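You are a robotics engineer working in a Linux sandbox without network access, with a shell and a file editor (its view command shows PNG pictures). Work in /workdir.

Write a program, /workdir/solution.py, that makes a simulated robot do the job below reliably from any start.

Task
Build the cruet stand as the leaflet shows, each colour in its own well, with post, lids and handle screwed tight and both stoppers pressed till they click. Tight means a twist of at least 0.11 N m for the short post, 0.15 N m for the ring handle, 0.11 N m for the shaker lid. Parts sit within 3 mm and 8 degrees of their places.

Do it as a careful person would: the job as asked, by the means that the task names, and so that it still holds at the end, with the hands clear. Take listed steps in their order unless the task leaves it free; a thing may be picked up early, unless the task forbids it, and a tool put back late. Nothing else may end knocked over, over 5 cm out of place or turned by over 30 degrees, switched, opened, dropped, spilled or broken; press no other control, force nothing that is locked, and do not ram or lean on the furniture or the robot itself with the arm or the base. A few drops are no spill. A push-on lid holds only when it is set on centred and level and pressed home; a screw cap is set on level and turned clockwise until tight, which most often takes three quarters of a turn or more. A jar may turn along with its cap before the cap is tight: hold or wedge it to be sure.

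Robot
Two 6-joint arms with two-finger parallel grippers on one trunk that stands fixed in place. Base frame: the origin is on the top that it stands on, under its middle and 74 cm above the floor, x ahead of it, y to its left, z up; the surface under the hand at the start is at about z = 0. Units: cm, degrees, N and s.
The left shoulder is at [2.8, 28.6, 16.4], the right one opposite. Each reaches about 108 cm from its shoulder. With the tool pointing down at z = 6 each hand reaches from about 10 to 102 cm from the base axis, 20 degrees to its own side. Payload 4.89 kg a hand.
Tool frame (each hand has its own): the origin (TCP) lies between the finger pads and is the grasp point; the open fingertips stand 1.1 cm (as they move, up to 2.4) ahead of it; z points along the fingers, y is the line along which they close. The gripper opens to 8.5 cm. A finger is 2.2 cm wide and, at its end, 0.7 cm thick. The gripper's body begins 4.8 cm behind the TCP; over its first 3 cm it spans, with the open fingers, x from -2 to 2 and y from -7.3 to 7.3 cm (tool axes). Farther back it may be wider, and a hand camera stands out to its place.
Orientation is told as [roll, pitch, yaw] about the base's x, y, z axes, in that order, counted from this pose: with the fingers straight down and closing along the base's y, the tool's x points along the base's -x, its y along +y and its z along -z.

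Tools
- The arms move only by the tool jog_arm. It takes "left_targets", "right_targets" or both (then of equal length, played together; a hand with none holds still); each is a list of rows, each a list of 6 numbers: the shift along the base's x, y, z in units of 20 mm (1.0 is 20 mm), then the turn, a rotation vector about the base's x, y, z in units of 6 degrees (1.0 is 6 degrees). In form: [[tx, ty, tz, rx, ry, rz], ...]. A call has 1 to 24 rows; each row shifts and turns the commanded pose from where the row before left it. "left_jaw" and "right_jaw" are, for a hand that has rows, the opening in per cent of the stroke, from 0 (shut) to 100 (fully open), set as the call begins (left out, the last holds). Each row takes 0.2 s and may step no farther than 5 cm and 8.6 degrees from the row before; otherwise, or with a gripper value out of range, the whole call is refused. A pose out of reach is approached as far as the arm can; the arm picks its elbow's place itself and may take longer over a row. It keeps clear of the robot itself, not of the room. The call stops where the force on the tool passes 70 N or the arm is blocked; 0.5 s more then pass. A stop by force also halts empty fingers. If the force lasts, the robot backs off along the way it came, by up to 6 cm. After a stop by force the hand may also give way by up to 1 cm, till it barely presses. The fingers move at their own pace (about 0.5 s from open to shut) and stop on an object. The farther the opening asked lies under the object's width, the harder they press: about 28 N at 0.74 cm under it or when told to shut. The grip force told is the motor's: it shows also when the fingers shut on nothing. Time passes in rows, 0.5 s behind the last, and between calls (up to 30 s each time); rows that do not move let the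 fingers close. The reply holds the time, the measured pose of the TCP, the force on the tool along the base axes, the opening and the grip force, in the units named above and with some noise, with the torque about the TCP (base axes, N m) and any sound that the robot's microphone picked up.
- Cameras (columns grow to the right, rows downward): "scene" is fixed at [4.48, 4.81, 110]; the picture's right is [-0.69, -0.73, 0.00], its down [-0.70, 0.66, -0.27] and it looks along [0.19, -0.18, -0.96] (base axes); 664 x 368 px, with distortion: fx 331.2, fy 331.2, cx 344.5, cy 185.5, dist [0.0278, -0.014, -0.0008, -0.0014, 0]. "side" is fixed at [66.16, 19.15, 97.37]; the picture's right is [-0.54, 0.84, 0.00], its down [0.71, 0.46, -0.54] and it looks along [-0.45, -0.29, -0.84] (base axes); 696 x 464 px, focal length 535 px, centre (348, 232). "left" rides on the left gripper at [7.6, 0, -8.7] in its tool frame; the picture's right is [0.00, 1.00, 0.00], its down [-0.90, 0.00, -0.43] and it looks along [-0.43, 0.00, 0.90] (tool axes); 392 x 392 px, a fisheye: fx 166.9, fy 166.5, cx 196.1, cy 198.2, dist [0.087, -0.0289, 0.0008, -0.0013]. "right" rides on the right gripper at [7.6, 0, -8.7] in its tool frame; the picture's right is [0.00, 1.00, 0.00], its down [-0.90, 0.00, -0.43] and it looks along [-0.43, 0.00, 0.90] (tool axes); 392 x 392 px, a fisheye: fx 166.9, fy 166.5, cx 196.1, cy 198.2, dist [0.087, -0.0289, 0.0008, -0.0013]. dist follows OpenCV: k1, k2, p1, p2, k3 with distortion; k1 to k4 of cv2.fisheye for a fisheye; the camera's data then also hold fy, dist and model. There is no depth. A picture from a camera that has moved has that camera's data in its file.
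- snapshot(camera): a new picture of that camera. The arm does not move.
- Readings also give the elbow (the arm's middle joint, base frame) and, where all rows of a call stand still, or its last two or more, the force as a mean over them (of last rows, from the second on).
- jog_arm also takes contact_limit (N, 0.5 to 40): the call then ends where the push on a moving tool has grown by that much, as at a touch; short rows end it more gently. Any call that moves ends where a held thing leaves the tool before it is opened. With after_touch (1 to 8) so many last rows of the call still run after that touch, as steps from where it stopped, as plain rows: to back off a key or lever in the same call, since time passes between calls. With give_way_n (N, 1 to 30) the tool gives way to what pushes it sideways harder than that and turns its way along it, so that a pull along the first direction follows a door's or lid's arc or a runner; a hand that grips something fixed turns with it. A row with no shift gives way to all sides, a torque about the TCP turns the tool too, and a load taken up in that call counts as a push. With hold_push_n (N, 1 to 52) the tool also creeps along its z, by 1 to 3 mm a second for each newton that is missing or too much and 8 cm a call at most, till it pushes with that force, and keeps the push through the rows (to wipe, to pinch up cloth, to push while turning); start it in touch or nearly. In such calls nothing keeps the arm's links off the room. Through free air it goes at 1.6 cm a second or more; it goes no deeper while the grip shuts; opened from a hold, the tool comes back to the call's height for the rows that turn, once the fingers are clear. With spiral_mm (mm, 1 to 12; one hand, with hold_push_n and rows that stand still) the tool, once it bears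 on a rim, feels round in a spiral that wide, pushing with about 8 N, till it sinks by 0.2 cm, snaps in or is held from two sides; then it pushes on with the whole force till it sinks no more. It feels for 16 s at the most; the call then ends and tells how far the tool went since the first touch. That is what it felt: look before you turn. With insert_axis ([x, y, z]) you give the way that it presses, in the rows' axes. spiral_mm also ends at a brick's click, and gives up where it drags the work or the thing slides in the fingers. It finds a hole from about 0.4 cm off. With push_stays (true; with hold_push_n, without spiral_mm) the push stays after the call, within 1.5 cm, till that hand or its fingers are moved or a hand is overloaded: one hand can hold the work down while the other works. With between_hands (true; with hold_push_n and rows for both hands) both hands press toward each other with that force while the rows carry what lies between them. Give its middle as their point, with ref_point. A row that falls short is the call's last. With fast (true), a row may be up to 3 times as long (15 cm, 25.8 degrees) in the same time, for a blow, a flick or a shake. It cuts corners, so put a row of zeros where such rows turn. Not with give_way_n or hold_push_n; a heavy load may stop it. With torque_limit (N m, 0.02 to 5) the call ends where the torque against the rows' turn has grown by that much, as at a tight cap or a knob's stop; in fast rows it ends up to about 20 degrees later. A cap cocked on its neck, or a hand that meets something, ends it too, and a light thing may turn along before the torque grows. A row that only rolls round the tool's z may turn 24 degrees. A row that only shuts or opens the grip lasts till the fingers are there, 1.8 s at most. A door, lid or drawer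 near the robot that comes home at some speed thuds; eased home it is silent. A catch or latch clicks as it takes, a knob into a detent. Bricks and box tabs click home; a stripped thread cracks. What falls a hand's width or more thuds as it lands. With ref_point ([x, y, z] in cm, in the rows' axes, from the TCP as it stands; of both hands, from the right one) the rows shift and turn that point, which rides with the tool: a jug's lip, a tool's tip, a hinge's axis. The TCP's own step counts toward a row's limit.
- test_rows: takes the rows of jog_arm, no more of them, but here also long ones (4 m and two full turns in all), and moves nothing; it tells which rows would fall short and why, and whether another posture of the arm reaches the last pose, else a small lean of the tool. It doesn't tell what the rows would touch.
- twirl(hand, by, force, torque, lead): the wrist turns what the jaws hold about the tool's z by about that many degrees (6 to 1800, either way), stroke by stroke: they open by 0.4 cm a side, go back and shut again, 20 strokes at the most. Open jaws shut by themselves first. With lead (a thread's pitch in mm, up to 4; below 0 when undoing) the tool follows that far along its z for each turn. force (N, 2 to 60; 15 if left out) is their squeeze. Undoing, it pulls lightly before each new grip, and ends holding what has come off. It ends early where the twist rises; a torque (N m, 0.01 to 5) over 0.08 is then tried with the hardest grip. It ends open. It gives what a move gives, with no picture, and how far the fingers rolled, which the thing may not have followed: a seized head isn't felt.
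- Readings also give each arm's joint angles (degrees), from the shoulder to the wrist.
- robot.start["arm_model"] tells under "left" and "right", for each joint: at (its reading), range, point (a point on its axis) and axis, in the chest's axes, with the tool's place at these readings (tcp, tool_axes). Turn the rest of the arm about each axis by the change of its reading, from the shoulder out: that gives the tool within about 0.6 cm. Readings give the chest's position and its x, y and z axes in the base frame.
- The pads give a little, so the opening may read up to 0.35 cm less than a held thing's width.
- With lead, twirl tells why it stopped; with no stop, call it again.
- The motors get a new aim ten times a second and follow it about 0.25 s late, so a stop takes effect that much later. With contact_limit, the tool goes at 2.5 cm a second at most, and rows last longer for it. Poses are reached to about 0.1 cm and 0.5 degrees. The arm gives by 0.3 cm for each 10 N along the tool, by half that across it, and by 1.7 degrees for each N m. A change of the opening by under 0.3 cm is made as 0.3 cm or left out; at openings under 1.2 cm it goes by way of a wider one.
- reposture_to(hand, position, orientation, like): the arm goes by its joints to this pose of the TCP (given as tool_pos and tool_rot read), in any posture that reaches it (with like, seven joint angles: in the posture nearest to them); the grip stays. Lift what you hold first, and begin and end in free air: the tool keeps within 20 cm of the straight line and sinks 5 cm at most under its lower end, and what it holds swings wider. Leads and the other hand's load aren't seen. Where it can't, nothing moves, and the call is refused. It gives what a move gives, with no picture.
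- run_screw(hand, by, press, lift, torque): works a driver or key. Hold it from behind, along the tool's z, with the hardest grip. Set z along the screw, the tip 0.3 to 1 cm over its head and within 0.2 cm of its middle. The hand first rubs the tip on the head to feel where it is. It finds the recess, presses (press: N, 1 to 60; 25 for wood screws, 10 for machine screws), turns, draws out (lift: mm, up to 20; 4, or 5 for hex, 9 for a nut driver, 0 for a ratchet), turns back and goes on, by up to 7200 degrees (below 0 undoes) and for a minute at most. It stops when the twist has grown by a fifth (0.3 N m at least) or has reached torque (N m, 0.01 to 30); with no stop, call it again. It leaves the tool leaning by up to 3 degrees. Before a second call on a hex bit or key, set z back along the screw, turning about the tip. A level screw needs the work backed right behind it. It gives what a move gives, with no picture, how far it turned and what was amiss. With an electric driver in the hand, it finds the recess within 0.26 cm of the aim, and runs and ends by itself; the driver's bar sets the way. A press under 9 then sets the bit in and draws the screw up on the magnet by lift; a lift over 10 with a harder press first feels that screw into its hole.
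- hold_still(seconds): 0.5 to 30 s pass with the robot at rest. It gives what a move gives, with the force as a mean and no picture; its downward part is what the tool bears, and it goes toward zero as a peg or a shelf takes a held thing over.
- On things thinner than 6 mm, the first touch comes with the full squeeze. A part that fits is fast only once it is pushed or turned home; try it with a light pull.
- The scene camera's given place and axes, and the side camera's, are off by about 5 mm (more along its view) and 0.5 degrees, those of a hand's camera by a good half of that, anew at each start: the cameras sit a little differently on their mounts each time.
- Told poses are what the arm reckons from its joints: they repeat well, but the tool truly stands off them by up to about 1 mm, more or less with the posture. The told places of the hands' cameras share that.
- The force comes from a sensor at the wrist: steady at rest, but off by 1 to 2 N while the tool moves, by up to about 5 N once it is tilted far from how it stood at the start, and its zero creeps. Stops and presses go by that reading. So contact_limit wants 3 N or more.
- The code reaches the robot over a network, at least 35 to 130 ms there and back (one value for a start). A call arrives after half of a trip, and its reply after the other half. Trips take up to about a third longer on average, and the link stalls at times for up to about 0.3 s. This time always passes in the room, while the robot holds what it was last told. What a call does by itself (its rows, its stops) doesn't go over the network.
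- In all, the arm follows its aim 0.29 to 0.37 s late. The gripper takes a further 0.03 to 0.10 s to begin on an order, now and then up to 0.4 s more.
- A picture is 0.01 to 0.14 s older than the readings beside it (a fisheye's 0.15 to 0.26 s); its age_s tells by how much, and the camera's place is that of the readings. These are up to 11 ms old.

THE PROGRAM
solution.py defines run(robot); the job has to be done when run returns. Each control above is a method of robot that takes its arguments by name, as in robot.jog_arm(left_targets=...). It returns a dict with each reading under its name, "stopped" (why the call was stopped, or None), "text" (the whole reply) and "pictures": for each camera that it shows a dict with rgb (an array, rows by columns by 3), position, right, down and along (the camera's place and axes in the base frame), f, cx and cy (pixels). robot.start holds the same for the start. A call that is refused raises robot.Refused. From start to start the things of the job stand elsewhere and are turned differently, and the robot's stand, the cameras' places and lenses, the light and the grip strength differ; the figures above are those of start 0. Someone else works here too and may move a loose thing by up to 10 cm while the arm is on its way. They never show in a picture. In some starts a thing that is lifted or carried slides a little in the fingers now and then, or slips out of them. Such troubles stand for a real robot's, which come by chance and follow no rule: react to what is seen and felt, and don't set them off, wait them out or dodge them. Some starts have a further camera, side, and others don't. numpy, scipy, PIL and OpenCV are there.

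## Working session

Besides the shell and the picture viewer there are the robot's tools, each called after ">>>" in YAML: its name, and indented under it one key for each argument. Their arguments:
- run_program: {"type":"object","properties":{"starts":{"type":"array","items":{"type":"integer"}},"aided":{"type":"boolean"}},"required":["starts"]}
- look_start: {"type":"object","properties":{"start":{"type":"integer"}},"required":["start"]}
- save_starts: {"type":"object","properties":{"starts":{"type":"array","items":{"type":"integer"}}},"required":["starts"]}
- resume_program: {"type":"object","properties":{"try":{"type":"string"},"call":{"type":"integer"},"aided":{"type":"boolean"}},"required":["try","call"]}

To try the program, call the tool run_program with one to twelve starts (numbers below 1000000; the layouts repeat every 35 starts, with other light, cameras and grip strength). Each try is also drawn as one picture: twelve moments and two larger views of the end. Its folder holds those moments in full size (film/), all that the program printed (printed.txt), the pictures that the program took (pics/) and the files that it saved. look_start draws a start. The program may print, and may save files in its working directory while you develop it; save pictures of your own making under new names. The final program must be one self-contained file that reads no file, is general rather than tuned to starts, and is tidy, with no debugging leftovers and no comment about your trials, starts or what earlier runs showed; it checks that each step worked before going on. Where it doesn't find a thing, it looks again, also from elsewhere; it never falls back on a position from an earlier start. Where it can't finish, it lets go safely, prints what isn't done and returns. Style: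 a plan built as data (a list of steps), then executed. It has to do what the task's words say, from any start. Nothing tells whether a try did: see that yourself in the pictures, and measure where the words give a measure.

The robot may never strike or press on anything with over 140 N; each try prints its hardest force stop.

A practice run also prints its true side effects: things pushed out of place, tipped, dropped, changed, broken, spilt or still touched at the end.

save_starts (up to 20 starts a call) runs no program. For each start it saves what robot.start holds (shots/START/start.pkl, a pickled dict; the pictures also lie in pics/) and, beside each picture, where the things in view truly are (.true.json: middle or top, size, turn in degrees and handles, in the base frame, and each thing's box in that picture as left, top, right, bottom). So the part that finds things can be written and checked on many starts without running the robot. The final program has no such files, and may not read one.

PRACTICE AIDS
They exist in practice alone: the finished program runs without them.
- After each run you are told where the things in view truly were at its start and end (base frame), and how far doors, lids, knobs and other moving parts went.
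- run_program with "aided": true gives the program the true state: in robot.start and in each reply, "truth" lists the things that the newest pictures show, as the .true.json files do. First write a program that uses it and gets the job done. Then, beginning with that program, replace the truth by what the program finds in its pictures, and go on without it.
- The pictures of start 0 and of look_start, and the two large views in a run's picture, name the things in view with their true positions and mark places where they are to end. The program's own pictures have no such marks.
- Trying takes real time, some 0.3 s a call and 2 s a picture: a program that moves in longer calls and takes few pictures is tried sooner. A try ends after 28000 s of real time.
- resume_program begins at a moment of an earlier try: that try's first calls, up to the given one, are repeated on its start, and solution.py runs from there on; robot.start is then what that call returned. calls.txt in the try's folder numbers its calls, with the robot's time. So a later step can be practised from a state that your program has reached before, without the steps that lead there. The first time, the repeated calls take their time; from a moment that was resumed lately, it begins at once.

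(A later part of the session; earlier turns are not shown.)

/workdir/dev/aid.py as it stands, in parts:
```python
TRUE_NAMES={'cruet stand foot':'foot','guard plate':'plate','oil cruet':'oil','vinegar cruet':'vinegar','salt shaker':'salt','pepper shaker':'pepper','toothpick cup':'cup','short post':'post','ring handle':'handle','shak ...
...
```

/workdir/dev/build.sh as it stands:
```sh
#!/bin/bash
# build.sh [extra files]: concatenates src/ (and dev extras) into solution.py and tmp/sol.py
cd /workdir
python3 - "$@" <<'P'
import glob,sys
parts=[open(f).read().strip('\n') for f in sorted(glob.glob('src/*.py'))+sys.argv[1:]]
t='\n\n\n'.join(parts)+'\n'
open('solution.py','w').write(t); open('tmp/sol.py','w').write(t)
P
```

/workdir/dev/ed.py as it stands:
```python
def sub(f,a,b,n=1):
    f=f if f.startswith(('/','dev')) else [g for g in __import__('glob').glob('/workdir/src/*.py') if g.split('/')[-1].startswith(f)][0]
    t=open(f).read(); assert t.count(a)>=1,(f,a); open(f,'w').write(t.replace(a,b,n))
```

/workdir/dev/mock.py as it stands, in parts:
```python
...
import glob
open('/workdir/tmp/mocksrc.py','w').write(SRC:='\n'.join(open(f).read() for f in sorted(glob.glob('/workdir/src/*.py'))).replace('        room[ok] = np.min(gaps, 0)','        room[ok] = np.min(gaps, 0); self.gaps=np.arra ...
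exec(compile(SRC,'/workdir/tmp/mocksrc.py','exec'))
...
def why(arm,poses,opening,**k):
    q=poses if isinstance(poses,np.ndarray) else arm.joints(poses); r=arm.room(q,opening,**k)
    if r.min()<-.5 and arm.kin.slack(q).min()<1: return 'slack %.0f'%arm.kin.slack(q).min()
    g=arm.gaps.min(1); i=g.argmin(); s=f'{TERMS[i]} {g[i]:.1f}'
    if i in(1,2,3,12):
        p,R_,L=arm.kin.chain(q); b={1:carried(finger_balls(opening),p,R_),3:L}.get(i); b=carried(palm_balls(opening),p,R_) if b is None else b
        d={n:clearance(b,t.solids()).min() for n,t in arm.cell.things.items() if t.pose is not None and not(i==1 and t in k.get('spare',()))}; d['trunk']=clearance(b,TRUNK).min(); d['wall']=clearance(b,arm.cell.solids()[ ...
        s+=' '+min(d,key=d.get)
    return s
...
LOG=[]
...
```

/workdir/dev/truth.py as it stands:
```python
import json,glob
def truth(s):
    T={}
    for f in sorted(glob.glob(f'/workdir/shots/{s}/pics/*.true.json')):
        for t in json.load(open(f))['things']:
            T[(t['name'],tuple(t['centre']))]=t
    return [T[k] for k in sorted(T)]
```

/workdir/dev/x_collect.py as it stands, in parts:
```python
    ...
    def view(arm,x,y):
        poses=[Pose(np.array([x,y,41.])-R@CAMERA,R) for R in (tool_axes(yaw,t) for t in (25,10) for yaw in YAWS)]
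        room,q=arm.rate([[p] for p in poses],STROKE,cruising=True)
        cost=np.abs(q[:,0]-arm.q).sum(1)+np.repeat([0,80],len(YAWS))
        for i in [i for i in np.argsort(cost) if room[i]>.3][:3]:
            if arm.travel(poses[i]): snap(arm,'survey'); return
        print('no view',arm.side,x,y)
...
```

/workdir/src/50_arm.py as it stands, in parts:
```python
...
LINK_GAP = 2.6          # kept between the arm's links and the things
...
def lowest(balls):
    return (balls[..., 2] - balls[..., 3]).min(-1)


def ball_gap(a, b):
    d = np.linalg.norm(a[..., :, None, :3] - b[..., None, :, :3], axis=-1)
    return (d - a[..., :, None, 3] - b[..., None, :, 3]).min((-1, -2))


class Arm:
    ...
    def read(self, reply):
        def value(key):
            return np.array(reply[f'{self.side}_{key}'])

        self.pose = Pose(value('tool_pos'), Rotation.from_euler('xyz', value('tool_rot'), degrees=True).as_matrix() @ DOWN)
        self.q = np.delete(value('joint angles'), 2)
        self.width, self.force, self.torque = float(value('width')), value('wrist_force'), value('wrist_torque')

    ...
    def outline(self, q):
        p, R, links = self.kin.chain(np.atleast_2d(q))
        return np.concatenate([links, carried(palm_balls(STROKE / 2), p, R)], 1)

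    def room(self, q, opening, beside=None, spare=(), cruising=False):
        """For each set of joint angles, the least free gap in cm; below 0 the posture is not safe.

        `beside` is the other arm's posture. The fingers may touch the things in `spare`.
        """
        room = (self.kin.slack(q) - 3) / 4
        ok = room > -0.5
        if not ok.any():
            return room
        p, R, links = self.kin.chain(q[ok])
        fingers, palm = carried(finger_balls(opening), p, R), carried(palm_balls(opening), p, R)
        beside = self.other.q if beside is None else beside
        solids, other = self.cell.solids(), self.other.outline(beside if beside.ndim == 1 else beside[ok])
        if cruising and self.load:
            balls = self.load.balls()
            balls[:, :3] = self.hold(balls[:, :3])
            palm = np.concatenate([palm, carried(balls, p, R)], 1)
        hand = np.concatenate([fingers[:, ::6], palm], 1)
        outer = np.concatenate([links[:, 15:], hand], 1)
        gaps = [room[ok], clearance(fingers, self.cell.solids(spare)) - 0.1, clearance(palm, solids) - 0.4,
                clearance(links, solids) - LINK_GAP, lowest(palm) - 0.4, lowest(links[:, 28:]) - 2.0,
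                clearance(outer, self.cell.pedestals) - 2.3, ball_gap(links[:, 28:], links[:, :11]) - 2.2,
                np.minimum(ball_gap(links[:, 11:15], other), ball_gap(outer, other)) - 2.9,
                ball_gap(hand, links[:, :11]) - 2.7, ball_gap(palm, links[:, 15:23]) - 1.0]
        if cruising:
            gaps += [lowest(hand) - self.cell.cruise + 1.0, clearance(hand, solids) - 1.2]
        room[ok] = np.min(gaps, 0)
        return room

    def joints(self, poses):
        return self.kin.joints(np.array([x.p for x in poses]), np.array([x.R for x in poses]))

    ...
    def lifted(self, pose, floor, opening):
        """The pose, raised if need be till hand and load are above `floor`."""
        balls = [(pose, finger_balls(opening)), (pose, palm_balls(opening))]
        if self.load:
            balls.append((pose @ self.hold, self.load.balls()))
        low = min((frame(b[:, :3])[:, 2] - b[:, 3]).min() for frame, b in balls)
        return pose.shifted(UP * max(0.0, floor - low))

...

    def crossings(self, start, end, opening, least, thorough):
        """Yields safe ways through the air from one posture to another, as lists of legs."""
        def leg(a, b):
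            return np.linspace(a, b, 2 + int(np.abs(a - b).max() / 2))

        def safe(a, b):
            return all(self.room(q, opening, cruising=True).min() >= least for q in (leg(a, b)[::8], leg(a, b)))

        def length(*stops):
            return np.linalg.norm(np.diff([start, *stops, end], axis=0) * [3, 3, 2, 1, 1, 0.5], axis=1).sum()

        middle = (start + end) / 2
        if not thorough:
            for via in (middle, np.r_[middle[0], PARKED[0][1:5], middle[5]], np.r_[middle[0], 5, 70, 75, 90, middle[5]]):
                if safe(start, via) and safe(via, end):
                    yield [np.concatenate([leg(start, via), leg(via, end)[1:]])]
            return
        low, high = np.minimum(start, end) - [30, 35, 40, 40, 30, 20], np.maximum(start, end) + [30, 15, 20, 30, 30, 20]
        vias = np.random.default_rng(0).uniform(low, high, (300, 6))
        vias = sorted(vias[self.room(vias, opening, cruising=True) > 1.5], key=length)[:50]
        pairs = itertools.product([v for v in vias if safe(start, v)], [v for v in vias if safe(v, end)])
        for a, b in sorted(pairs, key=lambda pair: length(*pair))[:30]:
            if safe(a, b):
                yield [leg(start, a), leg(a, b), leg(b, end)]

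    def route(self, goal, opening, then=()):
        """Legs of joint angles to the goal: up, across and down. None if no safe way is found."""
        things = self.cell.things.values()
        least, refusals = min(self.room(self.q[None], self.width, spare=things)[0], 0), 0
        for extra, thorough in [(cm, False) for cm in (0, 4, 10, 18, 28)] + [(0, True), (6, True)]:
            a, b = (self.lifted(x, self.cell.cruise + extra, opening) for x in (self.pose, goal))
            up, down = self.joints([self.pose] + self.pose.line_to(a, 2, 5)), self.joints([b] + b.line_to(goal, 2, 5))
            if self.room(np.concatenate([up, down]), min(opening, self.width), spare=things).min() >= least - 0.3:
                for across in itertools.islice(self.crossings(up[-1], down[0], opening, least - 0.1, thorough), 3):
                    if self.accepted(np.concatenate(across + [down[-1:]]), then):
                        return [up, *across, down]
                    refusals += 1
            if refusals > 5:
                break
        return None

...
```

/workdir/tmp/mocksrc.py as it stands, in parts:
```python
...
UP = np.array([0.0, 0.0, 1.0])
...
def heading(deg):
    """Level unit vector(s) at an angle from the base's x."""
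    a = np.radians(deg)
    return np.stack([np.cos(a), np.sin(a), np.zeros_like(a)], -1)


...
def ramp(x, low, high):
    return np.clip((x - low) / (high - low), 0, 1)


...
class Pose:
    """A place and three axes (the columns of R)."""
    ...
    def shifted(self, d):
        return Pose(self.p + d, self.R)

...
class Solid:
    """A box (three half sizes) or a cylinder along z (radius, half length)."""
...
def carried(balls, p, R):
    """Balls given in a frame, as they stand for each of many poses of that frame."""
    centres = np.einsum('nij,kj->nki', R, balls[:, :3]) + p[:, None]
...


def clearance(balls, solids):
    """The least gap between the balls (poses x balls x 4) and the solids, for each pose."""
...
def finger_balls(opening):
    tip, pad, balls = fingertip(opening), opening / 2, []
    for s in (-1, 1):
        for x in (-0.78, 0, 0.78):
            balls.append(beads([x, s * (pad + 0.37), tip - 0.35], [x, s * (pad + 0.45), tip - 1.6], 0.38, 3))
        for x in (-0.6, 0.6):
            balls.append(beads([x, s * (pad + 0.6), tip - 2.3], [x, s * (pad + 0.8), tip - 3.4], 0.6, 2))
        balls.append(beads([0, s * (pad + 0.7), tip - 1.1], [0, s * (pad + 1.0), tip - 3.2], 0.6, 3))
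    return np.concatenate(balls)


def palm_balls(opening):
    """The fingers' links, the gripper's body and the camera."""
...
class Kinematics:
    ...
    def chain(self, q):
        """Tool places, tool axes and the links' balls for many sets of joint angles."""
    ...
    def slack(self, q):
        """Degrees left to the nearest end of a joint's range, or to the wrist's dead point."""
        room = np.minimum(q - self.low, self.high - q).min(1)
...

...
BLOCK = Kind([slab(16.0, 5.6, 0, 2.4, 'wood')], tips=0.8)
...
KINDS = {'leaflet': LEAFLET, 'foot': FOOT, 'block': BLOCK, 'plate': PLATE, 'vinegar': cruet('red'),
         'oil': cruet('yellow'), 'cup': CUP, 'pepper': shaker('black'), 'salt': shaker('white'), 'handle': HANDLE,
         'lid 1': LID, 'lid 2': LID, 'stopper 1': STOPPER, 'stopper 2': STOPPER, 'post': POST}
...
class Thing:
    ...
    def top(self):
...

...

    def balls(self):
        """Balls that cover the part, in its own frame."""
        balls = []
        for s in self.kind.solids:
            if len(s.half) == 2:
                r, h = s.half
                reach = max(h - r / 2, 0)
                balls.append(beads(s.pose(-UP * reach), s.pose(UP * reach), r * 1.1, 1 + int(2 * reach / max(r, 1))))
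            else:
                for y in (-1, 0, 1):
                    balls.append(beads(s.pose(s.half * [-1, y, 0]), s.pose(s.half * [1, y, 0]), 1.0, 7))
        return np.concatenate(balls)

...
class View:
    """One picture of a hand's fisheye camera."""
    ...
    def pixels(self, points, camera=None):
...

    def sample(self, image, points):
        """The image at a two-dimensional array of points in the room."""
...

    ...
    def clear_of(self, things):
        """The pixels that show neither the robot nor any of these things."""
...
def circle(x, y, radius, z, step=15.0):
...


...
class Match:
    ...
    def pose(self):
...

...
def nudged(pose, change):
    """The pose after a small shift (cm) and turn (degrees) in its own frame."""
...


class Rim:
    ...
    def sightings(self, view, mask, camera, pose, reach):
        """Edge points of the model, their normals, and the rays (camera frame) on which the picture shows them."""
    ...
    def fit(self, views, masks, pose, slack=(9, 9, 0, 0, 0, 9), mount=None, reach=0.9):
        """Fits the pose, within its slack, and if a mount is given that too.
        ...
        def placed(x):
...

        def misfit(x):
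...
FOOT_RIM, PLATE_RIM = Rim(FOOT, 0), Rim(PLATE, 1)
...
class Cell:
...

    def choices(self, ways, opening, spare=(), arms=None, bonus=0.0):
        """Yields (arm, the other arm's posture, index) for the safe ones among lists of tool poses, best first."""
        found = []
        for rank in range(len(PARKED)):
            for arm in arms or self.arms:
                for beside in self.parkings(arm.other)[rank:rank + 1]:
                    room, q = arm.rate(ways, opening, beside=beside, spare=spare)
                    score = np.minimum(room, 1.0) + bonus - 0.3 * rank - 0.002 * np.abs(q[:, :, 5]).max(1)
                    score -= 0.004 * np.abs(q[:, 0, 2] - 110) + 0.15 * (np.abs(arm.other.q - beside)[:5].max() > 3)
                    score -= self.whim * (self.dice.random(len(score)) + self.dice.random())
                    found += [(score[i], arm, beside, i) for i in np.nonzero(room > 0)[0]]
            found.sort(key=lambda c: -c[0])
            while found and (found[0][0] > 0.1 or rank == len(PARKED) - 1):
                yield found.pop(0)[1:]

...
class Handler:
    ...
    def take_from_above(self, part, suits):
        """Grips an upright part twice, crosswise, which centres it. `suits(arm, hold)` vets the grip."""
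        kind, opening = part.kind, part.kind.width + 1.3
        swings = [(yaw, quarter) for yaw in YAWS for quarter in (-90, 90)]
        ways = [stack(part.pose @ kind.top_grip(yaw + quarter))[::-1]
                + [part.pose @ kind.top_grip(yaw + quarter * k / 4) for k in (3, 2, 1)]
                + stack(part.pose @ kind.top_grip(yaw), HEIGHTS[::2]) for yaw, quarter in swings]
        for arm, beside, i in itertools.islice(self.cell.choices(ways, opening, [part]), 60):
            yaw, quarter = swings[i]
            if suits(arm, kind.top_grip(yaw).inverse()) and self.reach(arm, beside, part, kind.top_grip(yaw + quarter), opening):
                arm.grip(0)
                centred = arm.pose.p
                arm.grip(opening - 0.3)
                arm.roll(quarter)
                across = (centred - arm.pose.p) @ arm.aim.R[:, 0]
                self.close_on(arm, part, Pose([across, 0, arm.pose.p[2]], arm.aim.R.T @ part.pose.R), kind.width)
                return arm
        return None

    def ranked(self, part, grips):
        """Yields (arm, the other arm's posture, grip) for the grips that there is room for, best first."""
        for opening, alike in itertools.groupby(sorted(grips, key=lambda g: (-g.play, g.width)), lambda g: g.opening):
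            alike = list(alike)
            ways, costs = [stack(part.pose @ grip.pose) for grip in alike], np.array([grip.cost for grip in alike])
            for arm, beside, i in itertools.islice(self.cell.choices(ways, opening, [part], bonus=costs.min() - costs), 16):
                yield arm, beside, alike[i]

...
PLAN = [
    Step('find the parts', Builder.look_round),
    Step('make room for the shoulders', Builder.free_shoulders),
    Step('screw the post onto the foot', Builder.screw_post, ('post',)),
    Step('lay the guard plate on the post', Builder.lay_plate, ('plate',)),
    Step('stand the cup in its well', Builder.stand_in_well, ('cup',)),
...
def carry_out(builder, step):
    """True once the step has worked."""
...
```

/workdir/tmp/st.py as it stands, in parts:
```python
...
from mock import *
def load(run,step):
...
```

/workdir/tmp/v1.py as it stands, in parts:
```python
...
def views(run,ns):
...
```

```bash
cd /workdir && sed -i 's/self.cell.pedestals) - 2.3,/self.cell.pedestals) - 1.7,/' src/50_arm.py && python3 dev/mock.py 16 16 -v; dev/build.sh dev/harness.py
```

```text
16 0 ok 22s stopper 1>lL(47,-7) stopper 1>lU(30,22) stopper 2>lL(45,-7) stopper 2>rU(46,-8) 
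ok 1 of 1
```

>>> run_program:
  starts: [1,6,13,16,22,29]
  aided: true

```text
start 1: the program ran to its end; ended at 1679 s after 1010 calls; force stops 0; side effects: none; picture: runs/045_start1/film.png
truly, at the start (base frame, cm): cruet stand foot middle [38.4, 2.7, 1.6], turned 112.0 degrees; guard plate middle [49.1, -25.8, 0.9], turned -97.0 degrees; oil cruet middle [19.4, -20.9, 2.5], turned -62.0 degrees; vinegar cruet middle [39.4, 37.3, 5.9], turned 160.0 degrees; salt shaker middle [46.0, -39.7, 3.5], turned -66.0 degrees; pepper shaker middle [28.2, 23.0, 3.5], turned 134.0 degrees; toothpick cup middle [36.5, -19.3, 3.1], turned -113.0 degrees; short post middle [20.3, -16.9, 0.9], turned 102.0 degrees; ring handle middle [14.1, 16.7, 0.6], turned 8.0 degrees; shaker lid middle [19.5, -40.3, 0.9], turned -77.0 degrees; shaker lid middle [47.1, 35.7, 0.9], turned -179.0 degrees; cruet stopper middle [21.6, 32.2, 1.3], turned -135.0 degrees; cruet stopper middle [25.0, 2.0, 1.3], turned -180.0 degrees; leaflet middle [68.9, -0.5, 13.3], turned -90.0 degrees; parts block middle [48.0, 23.5, 1.2], turned -90.0 degrees
truly, at the end (base frame, cm): cruet stand foot middle [38.5, 3.2, 1.6], turned 112.0 degrees; guard plate middle [38.4, 3.3, 5.5], turned 110.0 degrees; oil cruet middle [38.3, -2.5, 7.1], turned -34.0 degrees; vinegar cruet middle [34.4, 7.4, 7.1], turned 62.0 degrees; salt shaker middle [42.9, 1.6, 4.7], turned -124.0 degrees; pepper shaker middle [40.6, 7.6, 4.7], turned 14.0 degrees; toothpick cup middle [34.7, 1.8, 4.3], turned -135.0 degrees; short post middle [38.5, 3.2, 4.7], turned 79.0 degrees; ring handle middle [38.5, 3.2, 13.7], turned 26.0 degrees; shaker lid middle [40.6, 7.6, 8.1], turned 55.0 degrees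; shaker lid middle [42.9, 1.6, 8.1], turned -175.0 degrees; cruet stopper middle [34.4, 7.4, 13.4], turned 57.0 degrees; cruet stopper middle [38.3, -2.5, 13.4], turned 90.0 degrees
    twist 0.18962549036764492
    twist 0.26971012602251804
The cruet stand is built.
calls 0:0 1:100 2:100 3:251 4:286 5:339 6:373 7:408 8:514 9:623 10:666 11:746 12:821 13:904 14:1006 end 1010 robot 1678 s real 1040 s

start 6: the program ran to its end; ended at 1892 s after 1107 calls; force stops 0; side effects: none; picture: runs/045_start6/film.png
truly, at the start (base frame, cm): cruet stand foot middle [21.6, 8.3, 1.6], turned -78.0 degrees; guard plate middle [35.9, -19.1, 0.9], turned 153.0 degrees; oil cruet middle [-5.0, -19.5, 2.5], turned 43.0 degrees; vinegar cruet middle [36.5, 21.0, 5.9], turned -19.0 degrees; salt shaker middle [-4.3, -10.0, 3.5], turned 137.0 degrees; pepper shaker middle [35.3, 28.8, 3.5], turned 128.0 degrees; toothpick cup middle [16.5, -11.4, 3.1], turned -10.0 degrees; short post middle [36.1, 12.7, 0.9], turned 48.0 degrees; ring handle middle [3.3, 21.4, 0.6], turned 105.0 degrees; shaker lid middle [19.4, -40.8, 0.9], turned -136.0 degrees; shaker lid middle [6.1, 11.9, 0.9], turned -34.0 degrees; cruet stopper middle [36.5, 4.2, 1.3], turned 12.0 degrees; cruet stopper middle [29.4, 47.3, 1.2], turned -22.0 degrees; leaflet middle [54.4, 14.0, 13.3], turned -90.0 degrees; parts block middle [25.4, 41.4, 1.2], turned -82.0 degrees
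truly, at the end (base frame, cm): cruet stand foot middle [21.8, 8.2, 1.6], turned -79.0 degrees; guard plate middle [21.7, 8.2, 5.5], turned -79.0 degrees; oil cruet middle [22.8, 13.7, 7.1], turned 7.0 degrees; vinegar cruet middle [24.9, 3.5, 7.1], turned -13.0 degrees; salt shaker middle [17.7, 10.7, 4.7], turned 34.0 degrees; pepper shaker middle [18.8, 4.4, 4.7], turned 71.0 degrees; toothpick cup middle [25.8, 9.0, 4.3], turned 70.0 degrees; short post middle [21.8, 8.2, 4.7], turned -11.0 degrees; ring handle middle [21.8, 8.2, 13.7], turned 17.0 degrees; shaker lid middle [18.8, 4.4, 8.1], turned 30.0 degrees; shaker lid middle [17.7, 10.7, 8.1], turned -136.0 degrees; cruet stopper middle [24.9, 3.5, 13.4], turned 53.0 degrees; cruet stopper middle [22.8, 13.7, 13.4], turned 165.0 degrees
    twist 0.1903000129477212
press a stopper into the oil cruet: no longer in its place: foot
press a stopper into the oil cruet: no longer in its place: foot
press a stopper into the oil cruet: no longer in its place: foot
    twist 0.28003078899077805
The cruet stand is built.
calls 0:0 1:100 2:100 3:220 4:254 5:287 6:317 7:352 8:466 9:555 10:587 11:650 12:736 13:1003 14:1103 end 1107 robot 1891 s real 1190 s

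start 13: the program ran to its end; ended at 1569 s after 936 calls; force stops 0; side effects: none; picture: runs/045_start13/film.png
truly, at the start (base frame, cm): cruet stand foot middle [26.2, 32.0, 1.6], turned 147.0 degrees; guard plate middle [47.8, -19.2, 0.9], turned 115.0 degrees; oil cruet middle [21.0, -14.1, 5.9], turned 118.0 degrees; vinegar cruet middle [44.3, 10.6, 5.9], turned 154.0 degrees; salt shaker middle [34.5, -2.7, 3.5], turned -172.0 degrees; pepper shaker middle [29.4, 17.8, 3.5], turned 101.0 degrees; toothpick cup middle [31.3, -40.1, 3.1], turned -56.0 degrees; short post middle [43.5, -5.1, 0.9], turned 58.0 degrees; ring handle middle [7.5, 14.6, 0.6], turned 22.0 degrees; shaker lid middle [49.2, -37.1, 0.9], turned 39.0 degrees; shaker lid middle [56.5, 36.6, 0.9], turned -133.0 degrees; cruet stopper middle [54.2, 21.2, 1.3], turned -23.0 degrees; cruet stopper middle [42.9, 21.3, 1.3], turned 6.0 degrees; parts block middle [48.0, 23.5, 1.2], turned -90.0 degrees; leaflet middle [68.5, 0.9, 13.3], turned -91.0 degrees
truly, at the end (base frame, cm): cruet stand foot middle [31.6, 29.2, 1.6], turned 144.0 degrees; guard plate middle [31.6, 29.1, 5.5], turned 145.0 degrees; oil cruet middle [34.6, 24.2, 7.1], turned -112.0 degrees; vinegar cruet middle [26.0, 30.4, 7.1], turned -137.0 degrees; salt shaker middle [36.3, 30.3, 4.7], turned 143.0 degrees; pepper shaker middle [31.1, 34.0, 4.7], turned 56.0 degrees; toothpick cup middle [29.2, 25.8, 4.3], turned 116.0 degrees; short post middle [31.6, 29.2, 4.7], turned 35.0 degrees; ring handle middle [31.6, 29.2, 13.7], turned 120.0 degrees; shaker lid middle [31.1, 34.0, 8.1], turned -64.0 degrees; shaker lid middle [36.3, 30.3, 8.1], turned -42.0 degrees; cruet stopper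 middle [26.0, 30.4, 13.4], turned 82.0 degrees; cruet stopper middle [34.6, 24.2, 13.4], turned 73.0 degrees
screw the post onto the foot: no longer in its place: foot
    twist 0.18952484652827706
    twist 0.2638208885089769
The cruet stand is built.
calls 0:0 1:96 2:96 3:254 4:322 5:358 6:389 7:419 8:501 9:589 10:628 11:686 12:746 13:831 14:931 end 936 robot 1568 s real 1015 s

start 16: the program ran to its end; ended at 522 s after 305 calls; force stops 0; side effects: cruet plate is still touched; picture: runs/045_start16/film.png
truly, at the start (base frame, cm): cruet stand foot middle [32.5, 5.5, 1.6], turned -83.0 degrees; guard plate middle [30.9, -33.9, 0.9], turned -104.0 degrees; oil cruet middle [12.3, -12.0, 5.9], turned -127.0 degrees; vinegar cruet middle [53.0, 43.8, 5.9], turned -82.0 degrees; salt shaker middle [21.0, -10.8, 3.5], turned -95.0 degrees; pepper shaker middle [43.7, 7.6, 3.5], turned 112.0 degrees; toothpick cup middle [22.0, -3.9, 3.1], turned 83.0 degrees; short post middle [28.6, 24.8, 0.9], turned 90.0 degrees; ring handle middle [46.2, 23.7, 0.6], turned -55.0 degrees; shaker lid middle [43.6, -5.4, 0.9], turned 78.0 degrees; shaker lid middle [20.3, 34.1, 0.9], turned -146.0 degrees; cruet stopper middle [18.1, 41.3, 1.3], turned -73.0 degrees; cruet stopper middle [19.2, 7.4, 1.3], turned 123.0 degrees; parts block middle [43.0, 33.5, 1.2], turned -90.0 degrees; leaflet middle [65.4, 13.6, 13.3], turned -91.0 degrees
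truly, at the end (base frame, cm): cruet stand foot middle [32.5, 5.6, 1.6], turned -83.0 degrees; guard plate middle [22.5, -29.3, 18.3], turned -105.0 degrees; oil cruet middle [12.3, -12.0, 5.9], turned -127.0 degrees; vinegar cruet middle [53.0, 43.8, 5.9], turned -82.0 degrees; salt shaker middle [21.0, -10.8, 3.5], turned -95.0 degrees; pepper shaker middle [43.7, 7.6, 3.5], turned 112.0 degrees; toothpick cup middle [22.0, -3.9, 3.1], turned 83.0 degrees; short post middle [32.5, 5.6, 4.7], turned 94.0 degrees; ring handle middle [46.2, 23.7, 0.6], turned -55.0 degrees; shaker lid middle [43.6, -5.4, 0.9], turned 78.0 degrees; shaker lid middle [20.3, 34.1, 0.9], turned -146.0 degrees; cruet stopper middle [18.1, 41.3, 1.3], turned -73.0 degrees; cruet stopper middle [19.2, 7.4, 1.3], turned 123.0 degrees
screw the post onto the foot: no longer in its place: post
    twist 0.19973672687126462
lay the guard plate on the post: no longer in its place: plate
lay the guard plate on the post: no view of the foot past the plate
lay the guard plate on the post: the left arm finds no way out
lay the guard plate on the post: no way to carry the plate
lay the guard plate on the post: the left arm finds no way out
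lay the guard plate on the post: the right arm finds no way out
Not done: lay the guard plate on the post; stand the cup in its well; stand the pepper shaker in its well; stand the salt shaker in its well; screw a lid onto the pepper shaker; screw a lid onto the salt shaker; stand the vinegar cruet in its well; stand the oil cruet in its well; press a stopper into the vinegar cruet; press a stopper into the oil cruet; screw the ring handle onto the post; take the hands away
calls 0:0 1:100 2:100 3:250 end 305 robot 521 s real 425 s

start 22: the program ran to its end; ended at 1758 s after 1108 calls; force stops 0; side effects: none; picture: runs/045_start22/film.png
truly, at the start (base frame, cm): cruet stand foot middle [32.5, 7.9, 1.6], turned 81.0 degrees; guard plate middle [41.2, -30.4, 0.9], turned 30.0 degrees; oil cruet middle [38.3, -19.2, 2.5], turned 96.0 degrees; vinegar cruet middle [44.8, 20.8, 5.9], turned -164.0 degrees; salt shaker middle [40.2, -10.3, 1.7], turned -47.0 degrees; pepper shaker middle [5.7, 29.6, 3.5], turned -170.0 degrees; toothpick cup middle [15.3, 5.7, 3.1], turned 58.0 degrees; short post middle [22.3, 36.1, 0.9], turned -171.0 degrees; ring handle middle [21.9, 28.5, 0.6], turned -134.0 degrees; shaker lid middle [26.5, -7.1, 0.9], turned 112.0 degrees; shaker lid middle [34.4, 51.2, 0.9], turned 78.0 degrees; cruet stopper middle [14.9, 30.4, 1.3], turned 116.0 degrees; cruet stopper middle [25.7, 41.6, 1.3], turned -102.0 degrees; leaflet middle [62.1, 13.1, 13.3], turned -81.0 degrees; filter rod middle [17.6, 103.5, 7.5], turned -90.0 degrees; parts block middle [43.0, 33.5, 1.2], turned -90.0 degrees
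truly, at the end (base frame, cm): cruet stand foot middle [32.6, 7.7, 1.6], turned 80.0 degrees; guard plate middle [32.7, 7.7, 5.5], turned 80.0 degrees; oil cruet middle [29.6, 2.8, 7.1], turned 108.0 degrees; vinegar cruet middle [31.4, 13.3, 7.1], turned 98.0 degrees; salt shaker middle [35.7, 4.0, 4.7], turned -113.0 degrees; pepper shaker middle [36.8, 10.3, 4.7], turned -160.0 degrees; toothpick cup middle [28.6, 8.4, 4.3], turned 19.0 degrees; short post middle [32.6, 7.7, 4.7], turned -82.0 degrees; ring handle middle [32.6, 7.7, 13.7], turned 28.0 degrees; shaker lid middle [36.8, 10.3, 8.1], turned 2.0 degrees; shaker lid middle [35.7, 4.0, 8.1], turned 156.0 degrees; cruet stopper middle [29.6, 2.8, 13.4], turned 70.0 degrees; cruet stopper middle [31.4, 13.3, 13.4], turned -37.0 degrees
    twist 0.2100586556576172
lay the guard plate on the post: the plate does not go in
    slid 417 plate 0.25
    slid 1043 handle 0.17
    twist 0.27065261704460813
The cruet stand is built.
calls 0:0 1:100 2:100 3:260 4:422 5:454 6:512 7:570 8:646 9:734 10:766 11:827 12:917 13:1010 14:1104 end 1108 robot 1757 s real 1098 s

start 29: the program ran to its end; ended at 545 s after 298 calls; force stops 0; side effects: cruet plate is still touched; picture: runs/045_start29/film.png
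truly, at the start (base frame, cm): cruet stand foot middle [35.0, 9.5, 1.6], turned -90.0 degrees; guard plate middle [10.1, -25.8, 0.9], turned 77.0 degrees; oil cruet middle [39.3, -8.3, 5.9], turned 2.0 degrees; vinegar cruet middle [28.6, 46.6, 5.9], turned 93.0 degrees; salt shaker middle [24.2, -15.4, 3.5], turned 24.0 degrees; pepper shaker middle [45.7, 8.4, 3.5], turned -36.0 degrees; toothpick cup middle [54.4, 1.2, 3.1], turned -146.0 degrees; short post middle [33.1, 25.8, 0.9], turned 172.0 degrees; ring handle middle [8.3, 23.3, 0.6], turned 150.0 degrees; shaker lid middle [46.5, 1.6, 0.9], turned 75.0 degrees; shaker lid middle [41.2, 34.5, 0.9], turned 70.0 degrees; cruet stopper middle [42.0, 22.9, 1.3], turned 103.0 degrees; cruet stopper middle [18.7, 19.0, 1.3], turned 2.0 degrees; leaflet middle [70.1, 7.4, 13.3], turned -93.0 degrees; parts block middle [48.0, 33.5, 1.2], turned -90.0 degrees
truly, at the end (base frame, cm): cruet stand foot middle [34.9, 9.4, 1.6], turned -91.0 degrees; guard plate middle [10.0, -25.7, 17.8], turned 79.0 degrees; oil cruet middle [39.3, -8.3, 5.9], turned 2.0 degrees; vinegar cruet middle [47.9, -18.0, 5.9], turned 4.0 degrees; salt shaker middle [24.2, -15.4, 3.5], turned 24.0 degrees; pepper shaker middle [45.7, 8.4, 3.5], turned -36.0 degrees; toothpick cup middle [54.4, 1.2, 3.1], turned -146.0 degrees; short post middle [34.9, 9.4, 4.7], turned -150.0 degrees; ring handle middle [8.3, 23.3, 0.6], turned 150.0 degrees; shaker lid middle [46.5, 1.6, 0.9], turned 75.0 degrees; shaker lid middle [41.2, 34.5, 0.9], turned 70.0 degrees; cruet stopper middle [42.0, 22.9, 1.3], turned 103.0 degrees; cruet stopper middle [18.7, 19.0, 1.3], turned 2.0 degrees
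    twist 0.18966161918422336
lay the guard plate on the post: no view of the foot past the plate
lay the guard plate on the post: no way to carry the plate
lay the guard plate on the post: the left arm finds no way out
lay the guard plate on the post: no way to carry the plate
lay the guard plate on the post: the left arm finds no way out
lay the guard plate on the post: the right arm finds no way out
Not done: lay the guard plate on the post; stand the cup in its well; stand the pepper shaker in its well; stand the salt shaker in its well; screw a lid onto the pepper shaker; screw a lid onto the salt shaker; stand the vinegar cruet in its well; stand the oil cruet in its well; press a stopper into the vinegar cruet; press a stopper into the oil cruet; screw the ring handle onto the post; take the hands away
calls 0:0 1:100 2:127 3:269 end 298 robot 544 s real 426 s
```

```bash
cd /workdir && for r in 045_start16 045_start29; do sed -n '/STEP 3/,$p' runs/$r/trace.txt | grep -v 'snap ' | grep -vE 'rest<|match|check ' | cut -c1-110 | sed -E 's/ F\[.*//' | tail -22 | grep -E 'close_on|look_past|TEST|park|carry' | head -8; echo; done
```

```text
288 447 grip<close_on<take_from_above l [22.57, -29.34, 2.95] [0.0, 0.0, -59.8] w1.92
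289 448 rise<look_past_plate<bring l [22.51, -29.32, 17.31] [0.1, 0.1, -59.7] w1.92
294 487 rise<carry<put_down l [22.52, -29.35, 20.31] [0.1, 0.0, -59.7] w1.92
299 522 rise<carry<put_down l [22.52, -29.35, 20.31] [0.1, 0.0, -59.7] w1.92
300 TEST 'right hand would fall short: row 15, 16, 17, 18, 19 (row 15: the arm would meet the other arm; short
301 TEST 'right hand would fall short: row 15, 16, 17, 18, 19 (row 15: the arm would meet the other arm; short
302 TEST 'right hand would fall short: row 11, 13, 14, 15, 16 (row 11: the arm would meet the other arm; short
303 TEST 'right hand would fall short: row 15, 16, 17, 18, 19 (row 15: the arm would meet the other arm; short

284 447 grip<close_on<take_from_above l [10.01, -25.83, 3.0] [0.0, -0.1, -118.5] w1.92
285 448 rise<look_past_plate<bring l [9.99, -25.82, 17.33] [-0.1, -0.1, -118.5] w1.92
288 478 rise<carry<put_down l [10.0, -25.78, 20.12] [-0.1, -0.1, -118.5] w1.92
293 510 rise<carry<put_down l [9.99, -25.78, 20.06] [-0.1, -0.1, -118.5] w1.92
298 545 rise<carry<put_down l [10.0, -25.79, 20.19] [-0.1, -0.1, -118.5] w1.92
```

```bash
cd /workdir && python3 - <<'E'
import sys,json; sys.path.insert(0,'dev')
from ed import sub
s=open('src/50_arm.py').read()
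a=s.index('    def room(self'); b=s.index('    def joints(self, poses)')
s=s[:a]+'''    def gaps(self, q, opening, beside=None, spare=(), cruising=False):
        """Kinds of gap x sets of joint angles: the cm that are free beyond what is safe.

        `beside` is the other arm's posture. The fingers may touch the things in `spare`.
        """
        gaps = np.tile((self.kin.slack(q) - 3) / 4, (13, 1))
        ok = gaps[0] > -0.5
        if not ok.any():
            return gaps
        p, R, links = self.kin.chain(q[ok])
        fingers, palm = carried(finger_balls(opening), p, R), carried(palm_balls(opening), p, R)
        beside = self.other.q if beside is None else beside
        solids, other = self.cell.solids(), self.other.outline(beside if beside.ndim == 1 else beside[ok])
        if cruising and self.load:
            palm = np.concatenate([palm, carried(self.load.balls(self.hold), p, R)], 1)
        hand = np.concatenate([fingers[:, ::6], palm], 1)
        outer = np.concatenate([links[:, 15:], hand], 1)
        gaps[1:11, ok] = [clearance(fingers, self.cell.solids(spare)) - 0.1, clearance(palm, solids) - 0.4,
                          clearance(links, solids) - LINK_GAP, lowest(palm) - 0.4, lowest(links[:, 28:]) - 2.0,
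                          clearance(outer, self.cell.pedestals) - 1.7, ball_gap(links[:, 28:], links[:, :11]) - 2.2,
                          np.minimum(ball_gap(links[:, 11:15], other), ball_gap(outer, other)) - 2.9,
                          ball_gap(hand, links[:, :11]) - 2.7, ball_gap(palm, links[:, 15:23]) - 1.0]
        if cruising:
            gaps[11:, ok] = [lowest(hand) - self.cell.cruise + 1.0, clearance(hand, solids) - 1.2]
        return gaps

    def room(self, q, opening, start=None, **options):
        """The least gap for each set of joint angles; a gap that is too small at `start` is forgiven near there."""
        gaps = self.gaps(q, opening, **options)
        if start is not None:
            nearness = ramp(-np.abs(q - start).max(1), -40, -15)
            gaps += np.clip(0.2 - self.gaps(start[None], opening, **options), 0, 3.5) * np.nan_to_num(nearness)
        return gaps.min(0)

    def room_to_lift(self, q, part, beside):
        """The gap between the arms' upper links and a part that is lifted straight up."""
        column = np.concatenate([part.balls(part.pose.shifted(UP * h)) for h in range(0, 21, 4)])
        return np.minimum(ball_gap(self.kin.chain(q)[2][:, :11], column), ball_gap(self.other.outline(beside), column))

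'''+s[b:]
open('src/50_arm.py','w').write(s)
sub('50','''        balls = [(pose, finger_balls(opening)), (pose, palm_balls(opening))]
        if self.load:
            balls.append((pose @ self.hold, self.load.balls()))
        low = min((frame(b[:, :3])[:, 2] - b[:, 3]).min() for frame, b in balls)
        return pose.shifted(UP * max(0.0, floor - low))''','''        balls = np.concatenate([finger_balls(opening), palm_balls(opening)] + ([self.load.balls(self.hold)] if self.load else []))
        return pose.shifted(UP * max(0.0, floor - (pose(balls[:, :3])[:, 2] - balls[:, 3]).min()))''')
sub('50','def crossings(self, start, end, opening, least, thorough):','def crossings(self, start, end, opening, thorough):')
sub('50','all(self.room(q, opening, cruising=True).min() >= least for q in','all(self.room(q, opening, start, cruising=True).min() > -0.1 for q in')
sub('50','''        things = self.cell.things.values()
        least, refusals = min(self.room(self.q[None], self.width, spare=things)[0], 0), 0
''','''        things, refusals = self.cell.things.values(), 0
''')
sub('50','''min(opening, self.width), spare=things).min() >= least - 0.3:''','''min(opening, self.width), self.q, spare=things).min() > -0.3:''')
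sub('50','opening, least - 0.1, thorough)','opening, thorough)')
sub('30','''    def balls(self):
        """Balls that cover the part, in its own frame."""''','''    def balls(self, pose=Pose([0, 0, 0])):
        """Balls that cover the part in a pose."""''')
sub('30','''        return np.concatenate(balls)''','''        balls = np.concatenate(balls)
        return np.c_[pose(balls[:, :3]), balls[:, 3]]''')
sub('60','''    def choices(self, ways, opening, spare=(), arms=None, bonus=0.0):
        """Yields (arm, the other arm's posture, index) for the safe ones among lists of tool poses, best first."""''','''    def choices(self, ways, opening, spare=(), arms=None, bonus=0.0, lifts=None):
        """Yields (arm, the other arm's posture, index) for the safe ones among lists of tool poses, best first."""''')
sub('60','''                    score = np.minimum(room, 1.0) + bonus''','''                    if lifts and room.max() > 0:
                        room[room > 0] = np.minimum(room[room > 0], arm.room_to_lift(q[room > 0, -1], lifts, beside) / 4)
                    score = np.minimum(room, 1.0) + bonus''')
sub('80','self.cell.choices(ways, opening, [part]), 60)','self.cell.choices(ways, opening, [part], lifts=part), 60)')
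sub('80','''            for arm, beside, i in itertools.islice(self.cell.choices(ways, opening, [part], bonus=costs.min() - costs), 16):''','''            choices = self.cell.choices(ways, opening, [part], bonus=costs.min() - costs, lifts=part if part.kind is not BLOCK else None)
            for arm, beside, i in itertools.islice(choices, 16):''')
s=open('dev/mock.py').read()
s=s.replace(""".replace('        room[ok] = np.min(gaps, 0)','        room[ok] = np.min(gaps, 0); self.gaps=np.array(gaps)')""","").replace("g=arm.gaps.min(1)","g=arm.gaps(q,opening,**k).min(1)")
open('dev/mock.py','w').write(s)
E
cat > tmp/r1.py <<'E'
"""r1.py run step [name x y] : mock one step from a saved state"""
from st import *
B=load(sys.argv[1],int(sys.argv[2])); B.eyes.search=B.eyes.review=lambda:None
if len(sys.argv)>3: t=B.things[sys.argv[3]]; t.pose.p[:2]=list(map(float,sys.argv[4:6]))
t0=time.time(); print(carry_out(B,PLAN[int(sys.argv[2])]),LOG,'%ds'%(time.time()-t0))
E
python3 tmp/r1.py 045_start29 3 & python3 tmp/r1.py 045_start16 3 plate 22.5 -29.3; wait
sed -n '/STEP 12/,/STEP 13/p' runs/045_start6/trace.txt | grep -B4 -A1 -E 'grip<recover|rise<recover l' | grep -vE 'snap |rest<' | cut -c1-130 | sed -E 's/ F\[.*//' | head -30
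```

```text
True [] 1s
True [] 1s
# inhand stopper 2 err[-0.03 -0.01  0.04] tilt0 dyaw-124
# rim 1 [ 0.13 -0.06  0.  ] dyaw -0.0 close 26
801 1369 rise<recover l [22.67, 13.8, 23.79] [-0.1, -0.2, -33.8] w2.48
802 1370 rise<recover r [34.93, -45.91, 50.27] [0.1, -0.4, -34.8] w6.84
--
# inhand stopper 2 err[ 0.05 -0.07  0.01] tilt1 dyaw-133
# rim 1 [ 0.04 -0.1   0.  ] dyaw 0.1 close 26
849 1448 rise<recover l [22.77, 13.74, 23.9] [0.1, 0.6, -33.6] w2.48
850 1449 rise<recover r [34.89, -45.89, 50.13] [0.1, -0.3, -34.7] w6.84
--
# inhand stopper 2 err[ 0.01 -0.04  0.4 ] tilt0 dyaw-138
# rim 1 [-0.01  0.06  0.  ] dyaw -0.4 close 23
941 1578 rise<recover l [22.79, 13.91, 23.78] [0.1, -0.5, -64.2] w2.44
942 1579 rise<recover r [34.91, -45.86, 50.32] [0.1, -0.2, -34.7] w6.84
```

```bash
cd /workdir && sed -n '/STEP 3/,/STEP 4/p' runs/045_start22/trace.txt | grep -E '^# (inhand|stand|rim|check)|touch<' | sed -E 's/ w[0-9.]+ F/ F/; s/touch<probe<//; s/ T\[.*//' | cut -c1-120 | sed -n '1,16p;37,60p'
```

```text
# check True plate err[-0.2 -0.1  0. ] tilt0 dyaw-0
# check True plate err[-0.2   0.07  0.  ] tilt0 dyaw-0
# inhand plate err[ 0.05 -0.03 -0.01] tilt0 dyaw0
# rim 1 [-0.3  -1.43  0.  ] dyaw -0.9 close 34
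# stand foot err[-0.29 -1.44 -0.  ] tilt0 dyaw-1 None
# inhand plate err[ 0.03 -0.08  0.04] tilt0 dyaw0
# rim 1 [-0.11 -0.19  0.18] dyaw -0.5 close 84
289 463 gauge r [31.57, 6.36, 10.35] [-0.3, -0.3, 95.4] F[-0.4, -1.2, -0.4]
292 467 feel_in r [32.2, 6.5, 10.33] [-0.3, -0.3, 95.4] F[0.2, -0.7, -0.3]
295 470 feel_in r [32.3, 6.45, 10.34] [-0.3, -0.3, 95.4] F[-0.2, -0.7, -0.5]
298 474 feel_in r [32.26, 6.55, 10.33] [-0.3, -0.3, 95.4] F[-0.4, -1.3, -0.3]
301 478 feel_in r [32.16, 6.6, 10.32] [-0.3, -0.3, 95.4] F[-0.2, -0.8, -0.2]
304 481 feel_in r [32.05, 6.47, 10.28] [-0.2, -0.3, 95.4] F[-0.1, -0.7, -1.7]
307 485 feel_in r [32.1, 6.37, 10.28] [-0.3, -0.3, 95.4] F[-0.5, -0.5, -0.4]
310 488 feel_in r [32.23, 6.31, 10.26] [-0.3, -0.3, 95.4] F[-0.1, -0.7, -0.3]
313 492 feel_in r [32.45, 6.46, 10.29] [-0.3, -0.3, 95.4] F[-0.3, -0.4, -0.1]
376 570 feel_in r [32.55, 6.27, 10.18] [-0.3, -0.3, 95.4] F[-0.4, -1.2, 0.0]
# inhand plate err[ 0.   -0.03 -0.02] tilt7 dyaw-1
385 588 touch<put_down<recover r [58.01, -32.01, 2.93] [-0.5, -0.1, 15.7] F[-0.1, -0.5, -0.2]
# check True plate err[0. 0. 0.] tilt0 dyaw-1
# check True plate err[-0.17 -0.17  0.  ] tilt0 dyaw-1
# check True plate err[-0.17  0.    0.  ] tilt0 dyaw-1
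# inhand plate err[0.02 0.01 0.27] tilt2 dyaw-8
# rim 1 [0.37 1.18 0.  ] dyaw 0.1 close 80
# stand foot err[ 0.09 -0.26 -0.  ] tilt0 dyaw-1 None
# inhand plate err[ 0.09 -0.06  0.24] tilt2 dyaw-8
# rim 1 [ 0.07 -0.1  -0.02] dyaw 7.4 close 92
417 633 gauge r [32.17, 7.33, 10.57] [-0.4, 0.3, 132.9] F[0.1, -0.8, -0.3]
420 640 feel_in r [32.51, 7.75, 7.83] [-0.5, 0.2, 132.5] F[0.4, 0.0, 0.2]
```

```bash
cd /workdir && cat > dev/vw.py <<'E'
import sys; sys.path[:0]=['/workdir/dev','/workdir/tmp']
from mock import *
from PIL import Image,ImageDraw
np.set_printoptions(precision=2)
def records(run):
    f=open(f'/workdir/runs/{run}/views.pkl','rb')
    while True:
        try: yield pickle.load(f)
        except EOFError: return
def mkview(r):
    v=View(r['picture'],Pose(*r['mount']),r['balls'],[Solid(Pose(*p),h) for p,h in r['solids']]); v.rgb=r['picture']['rgb']; v.r=r; return v
def believed(r):
    T={n:Thing(n) for n in KINDS}
    for n,(p,f) in r['things'].items(): T[n].pose=p and Pose(*p); T[n].fitted=f
    return T
def true(r,n,near=None):
    L=[t for t in r['truth'] or [] if TRUE_NAMES.get(t['name'])==n.split()[0]]
    return min(L,key=lambda t:0 if near is None else np.linalg.norm(near-t['centre'])) if L else None
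def masked(v,m): return np.uint8(v.rgb*(.45+.55*m[...,None]))
def save(ims,cols=4,name='crop'):
    h,w=ims[0].shape[:2]; ims=ims+[ims[0]*0]*(-len(ims)%min(cols,len(ims))); c=min(cols,len(ims))
    Image.fromarray(np.concatenate([np.concatenate(ims[i:i+c],1) for i in range(0,len(ims),c)],0)).save(f'/workdir/tmp/{name}.png')
E
cat > tmp/v2.py <<'E'
import sys; sys.path[:0]=['dev']
from vw import *
ims=[]
for run in ('045_start22','045_start1','045_start6'):
  for r in records(run):
    if 'look_past_plate' in r['stack']:
        v=mkview(r); T=believed(r); m=v.clear_of([t for t in T.values() if t.name!='foot']); im=masked(v,m)
        P,_,c=FOOT_RIM.fit([v],[m],T['foot'].pose); pts,_,rays=FOOT_RIM.sightings(v,m,v.camera,P,.25)
        for x,y in v.pixels(v.camera(rays)): cv2.circle(im,(int(x),int(y)),1,(255,0,0),-1)
        ims.append(im[:300,46:346]); print(run,c,P.p-true(r,'foot')['centre'])
save(ims)
E
python3 tmp/v2.py
```

```text
045_start22 34.0 [-0.29 -1.44 -1.6 ]
045_start22 80.0 [ 0.09 -0.26 -1.6 ]
045_start1 87.0 [ 0.04  0.08 -1.6 ]
045_start6 91.0 [-0.11 -0.1  -1.6 ]
```

View /workdir/tmp/crop.png

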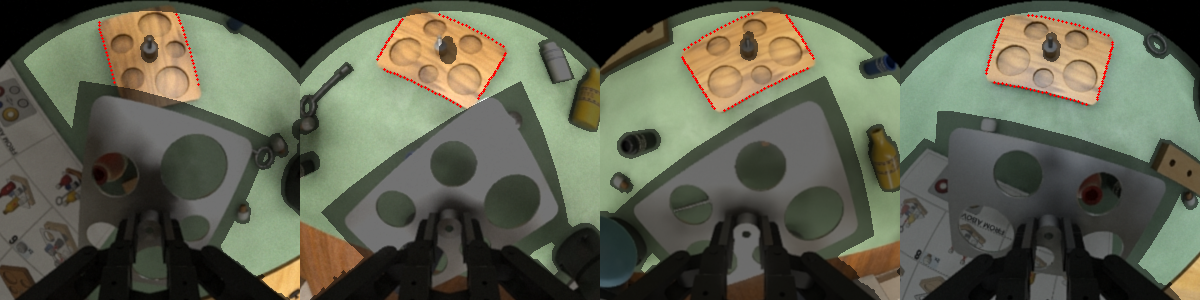

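```bash
cd /workdir && python3 - <<'E'
import sys,json; sys.path.insert(0,'dev')
from ed import sub
sub('45','''class Rim:''','''@dataclass
class Fit:
    pose: Pose
    mount: Pose
    in_sight: float     # edge points that nothing hides, in each view
    close: float        # those of them that the picture shows where the model has them
    play: float         # how far the pose is left open (cm)

    @property
    def agrees(self):
        return self.close > max(12, 0.45 * self.in_sight)


class Rim:''')
sub('45','''the rays (camera frame) on which the picture shows them."""''','''the rays (camera frame) on which the picture shows them;
        and how many points it could have shown."""''')
sub('45','''        good = (view.sample(mask, lines).min(1) > 0.99) & (peak''','''        clear = view.sample(mask, lines).min(1) > 0.99
        good = clear & (peak''')
sub('45','normals[good], rays[good]','normals[good], rays[good], clear.sum()')
sub('45','''slack=(9, 9, 0, 0, 0, 9), mount=None, reach=0.9):
        """Fits the pose, within its slack, and if a mount is given that too.

        Returns the pose, the mount and how many edge points a view has close to the fitted model, on average.
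        """''','''slack=(1, 1, 0, 0, 0, 6), mount=None, reach=0.9):
        """Fits the pose, within its slack, and if a mount is given that too."""''')
sub('45','(points, normals, rays) in zip','(points, normals, rays, _) in zip')
sub('45','''            x = optimize.least_squares(misfit, x, loss='cauchy', f_scale=span * 3, max_nfev=30).x
        close = (np.abs(misfit(x)[:-13]) < 1).sum() / len(views)
        return placed(x)[0], mount and nudged(mount, (x * spread)[7:]), close''','''            best = optimize.least_squares(misfit, x, loss='cauchy', f_scale=span * 3, max_nfev=30)
            x = best.x
        close = (np.abs(best.fun[:-13]) < 1).sum() / len(views)
        play = spread[0] * np.sqrt(np.linalg.eigvalsh(np.linalg.inv(best.jac.T @ best.jac + 0.01 * np.eye(13))[:2, :2])[-1])
        return Fit(placed(x)[0], mount and nudged(mount, (x * spread)[7:]), np.mean([s[3] for s in seen]), close, play)''')
E
cat > tmp/v3.py <<'E'
import sys; sys.path[:0]=['dev']
from vw import *
def job(run):
  out=[]
  for r in records(run):
    if 'measure_stand' in r['stack']:
        v=mkview(r); T=believed(r); top,rim=(T['plate'],PLATE_RIM) if T['plate'].fitted else (T['foot'],FOOT_RIM)
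        m=v.clear_of([t for t in T.values() if t not in(top,T['foot'])]); F=rim.fit([v],[m],top.pose); t=true(r,top.name)
        if t is None: continue
        G=rim.fit([v],[m],top.pose.shifted(heading(len(out)*77.)*[2,3.5,6][len(out)%3]))
        out.append([sum(t.fitted for t in T.values()),F.in_sight,F.close,F.play,np.linalg.norm((F.pose.p-t['centre'])[:2]),np.linalg.norm((top.pose.p-t['centre'])[:2]),G.in_sight,G.close,G.play])
  return out
import multiprocessing as mp
with mp.Pool(2) as p: X=np.array(sum(p.map(job,[f'045_start{k}' for k in(1,6,13,16,22,29)]),[]))
print('nfit n | min sight, min close, min share, max play, err mean/max, before mean/max | shifted: max share')
for k in np.unique(X[:,0]):
    x=X[X[:,0]==k]; print(int(k),len(x),np.array([x[:,1].min(),x[:,2].min(),(x[:,2]/x[:,1]).min(),x[:,3].max(),x[:,4].mean(),x[:,4].max(),x[:,5].mean(),x[:,5].max(),(x[:,7]/np.maximum(x[:,6],1)).max()]))
print(X[(X[:,4]>.25)|(X[:,3]>.06)][:,:6])
E
python3 tmp/v3.py
```

```text
nfit n | min sight, min close, min share, max play, err mean/max, before mean/max | shifted: max share
1 6 [75.   75.    0.99  0.03  0.08  0.13  0.12  0.31  0.5 ]
2 5 [45.   45.    0.99  0.09  0.18  0.33  0.35  1.46  0.59]
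3 4 [117.   103.     0.65   0.02   0.13   0.16   0.16   0.27   0.35]
4 4 [131.   120.     0.89   0.02   0.06   0.08   0.11   0.16   0.98]
5 4 [88.   86.    0.98  0.02  0.07  0.12  0.1   0.19  0.22]
6 4 [76.   71.    0.82  0.03  0.07  0.09  0.1   0.12  0.25]
7 4 [65.   65.    0.88  0.03  0.09  0.12  0.15  0.17  0.94]
8 4 [54.   51.    0.88  0.05  0.1   0.17  0.12  0.19  1.  ]
9 4 [46.   45.    0.89  0.04  0.13  0.16  0.08  0.11  0.89]
10 4 [36.   36.    1.    0.05  0.12  0.17  0.12  0.16  0.66]
11 7 [32.   23.    0.64  0.07  0.13  0.18  0.12  0.19  0.31]
12 4 [47.   45.    0.94  0.05  0.11  0.16  0.13  0.13  0.3 ]
[[11.   32.   23.    0.07  0.1   0.12]
 [11.   49.   36.    0.07  0.13  0.13]
 [ 2.   53.   53.    0.03  0.33  0.13]
 [ 2.   45.   45.    0.09  0.08  0.01]
 [ 2.   81.   80.    0.03  0.27  1.46]]
```

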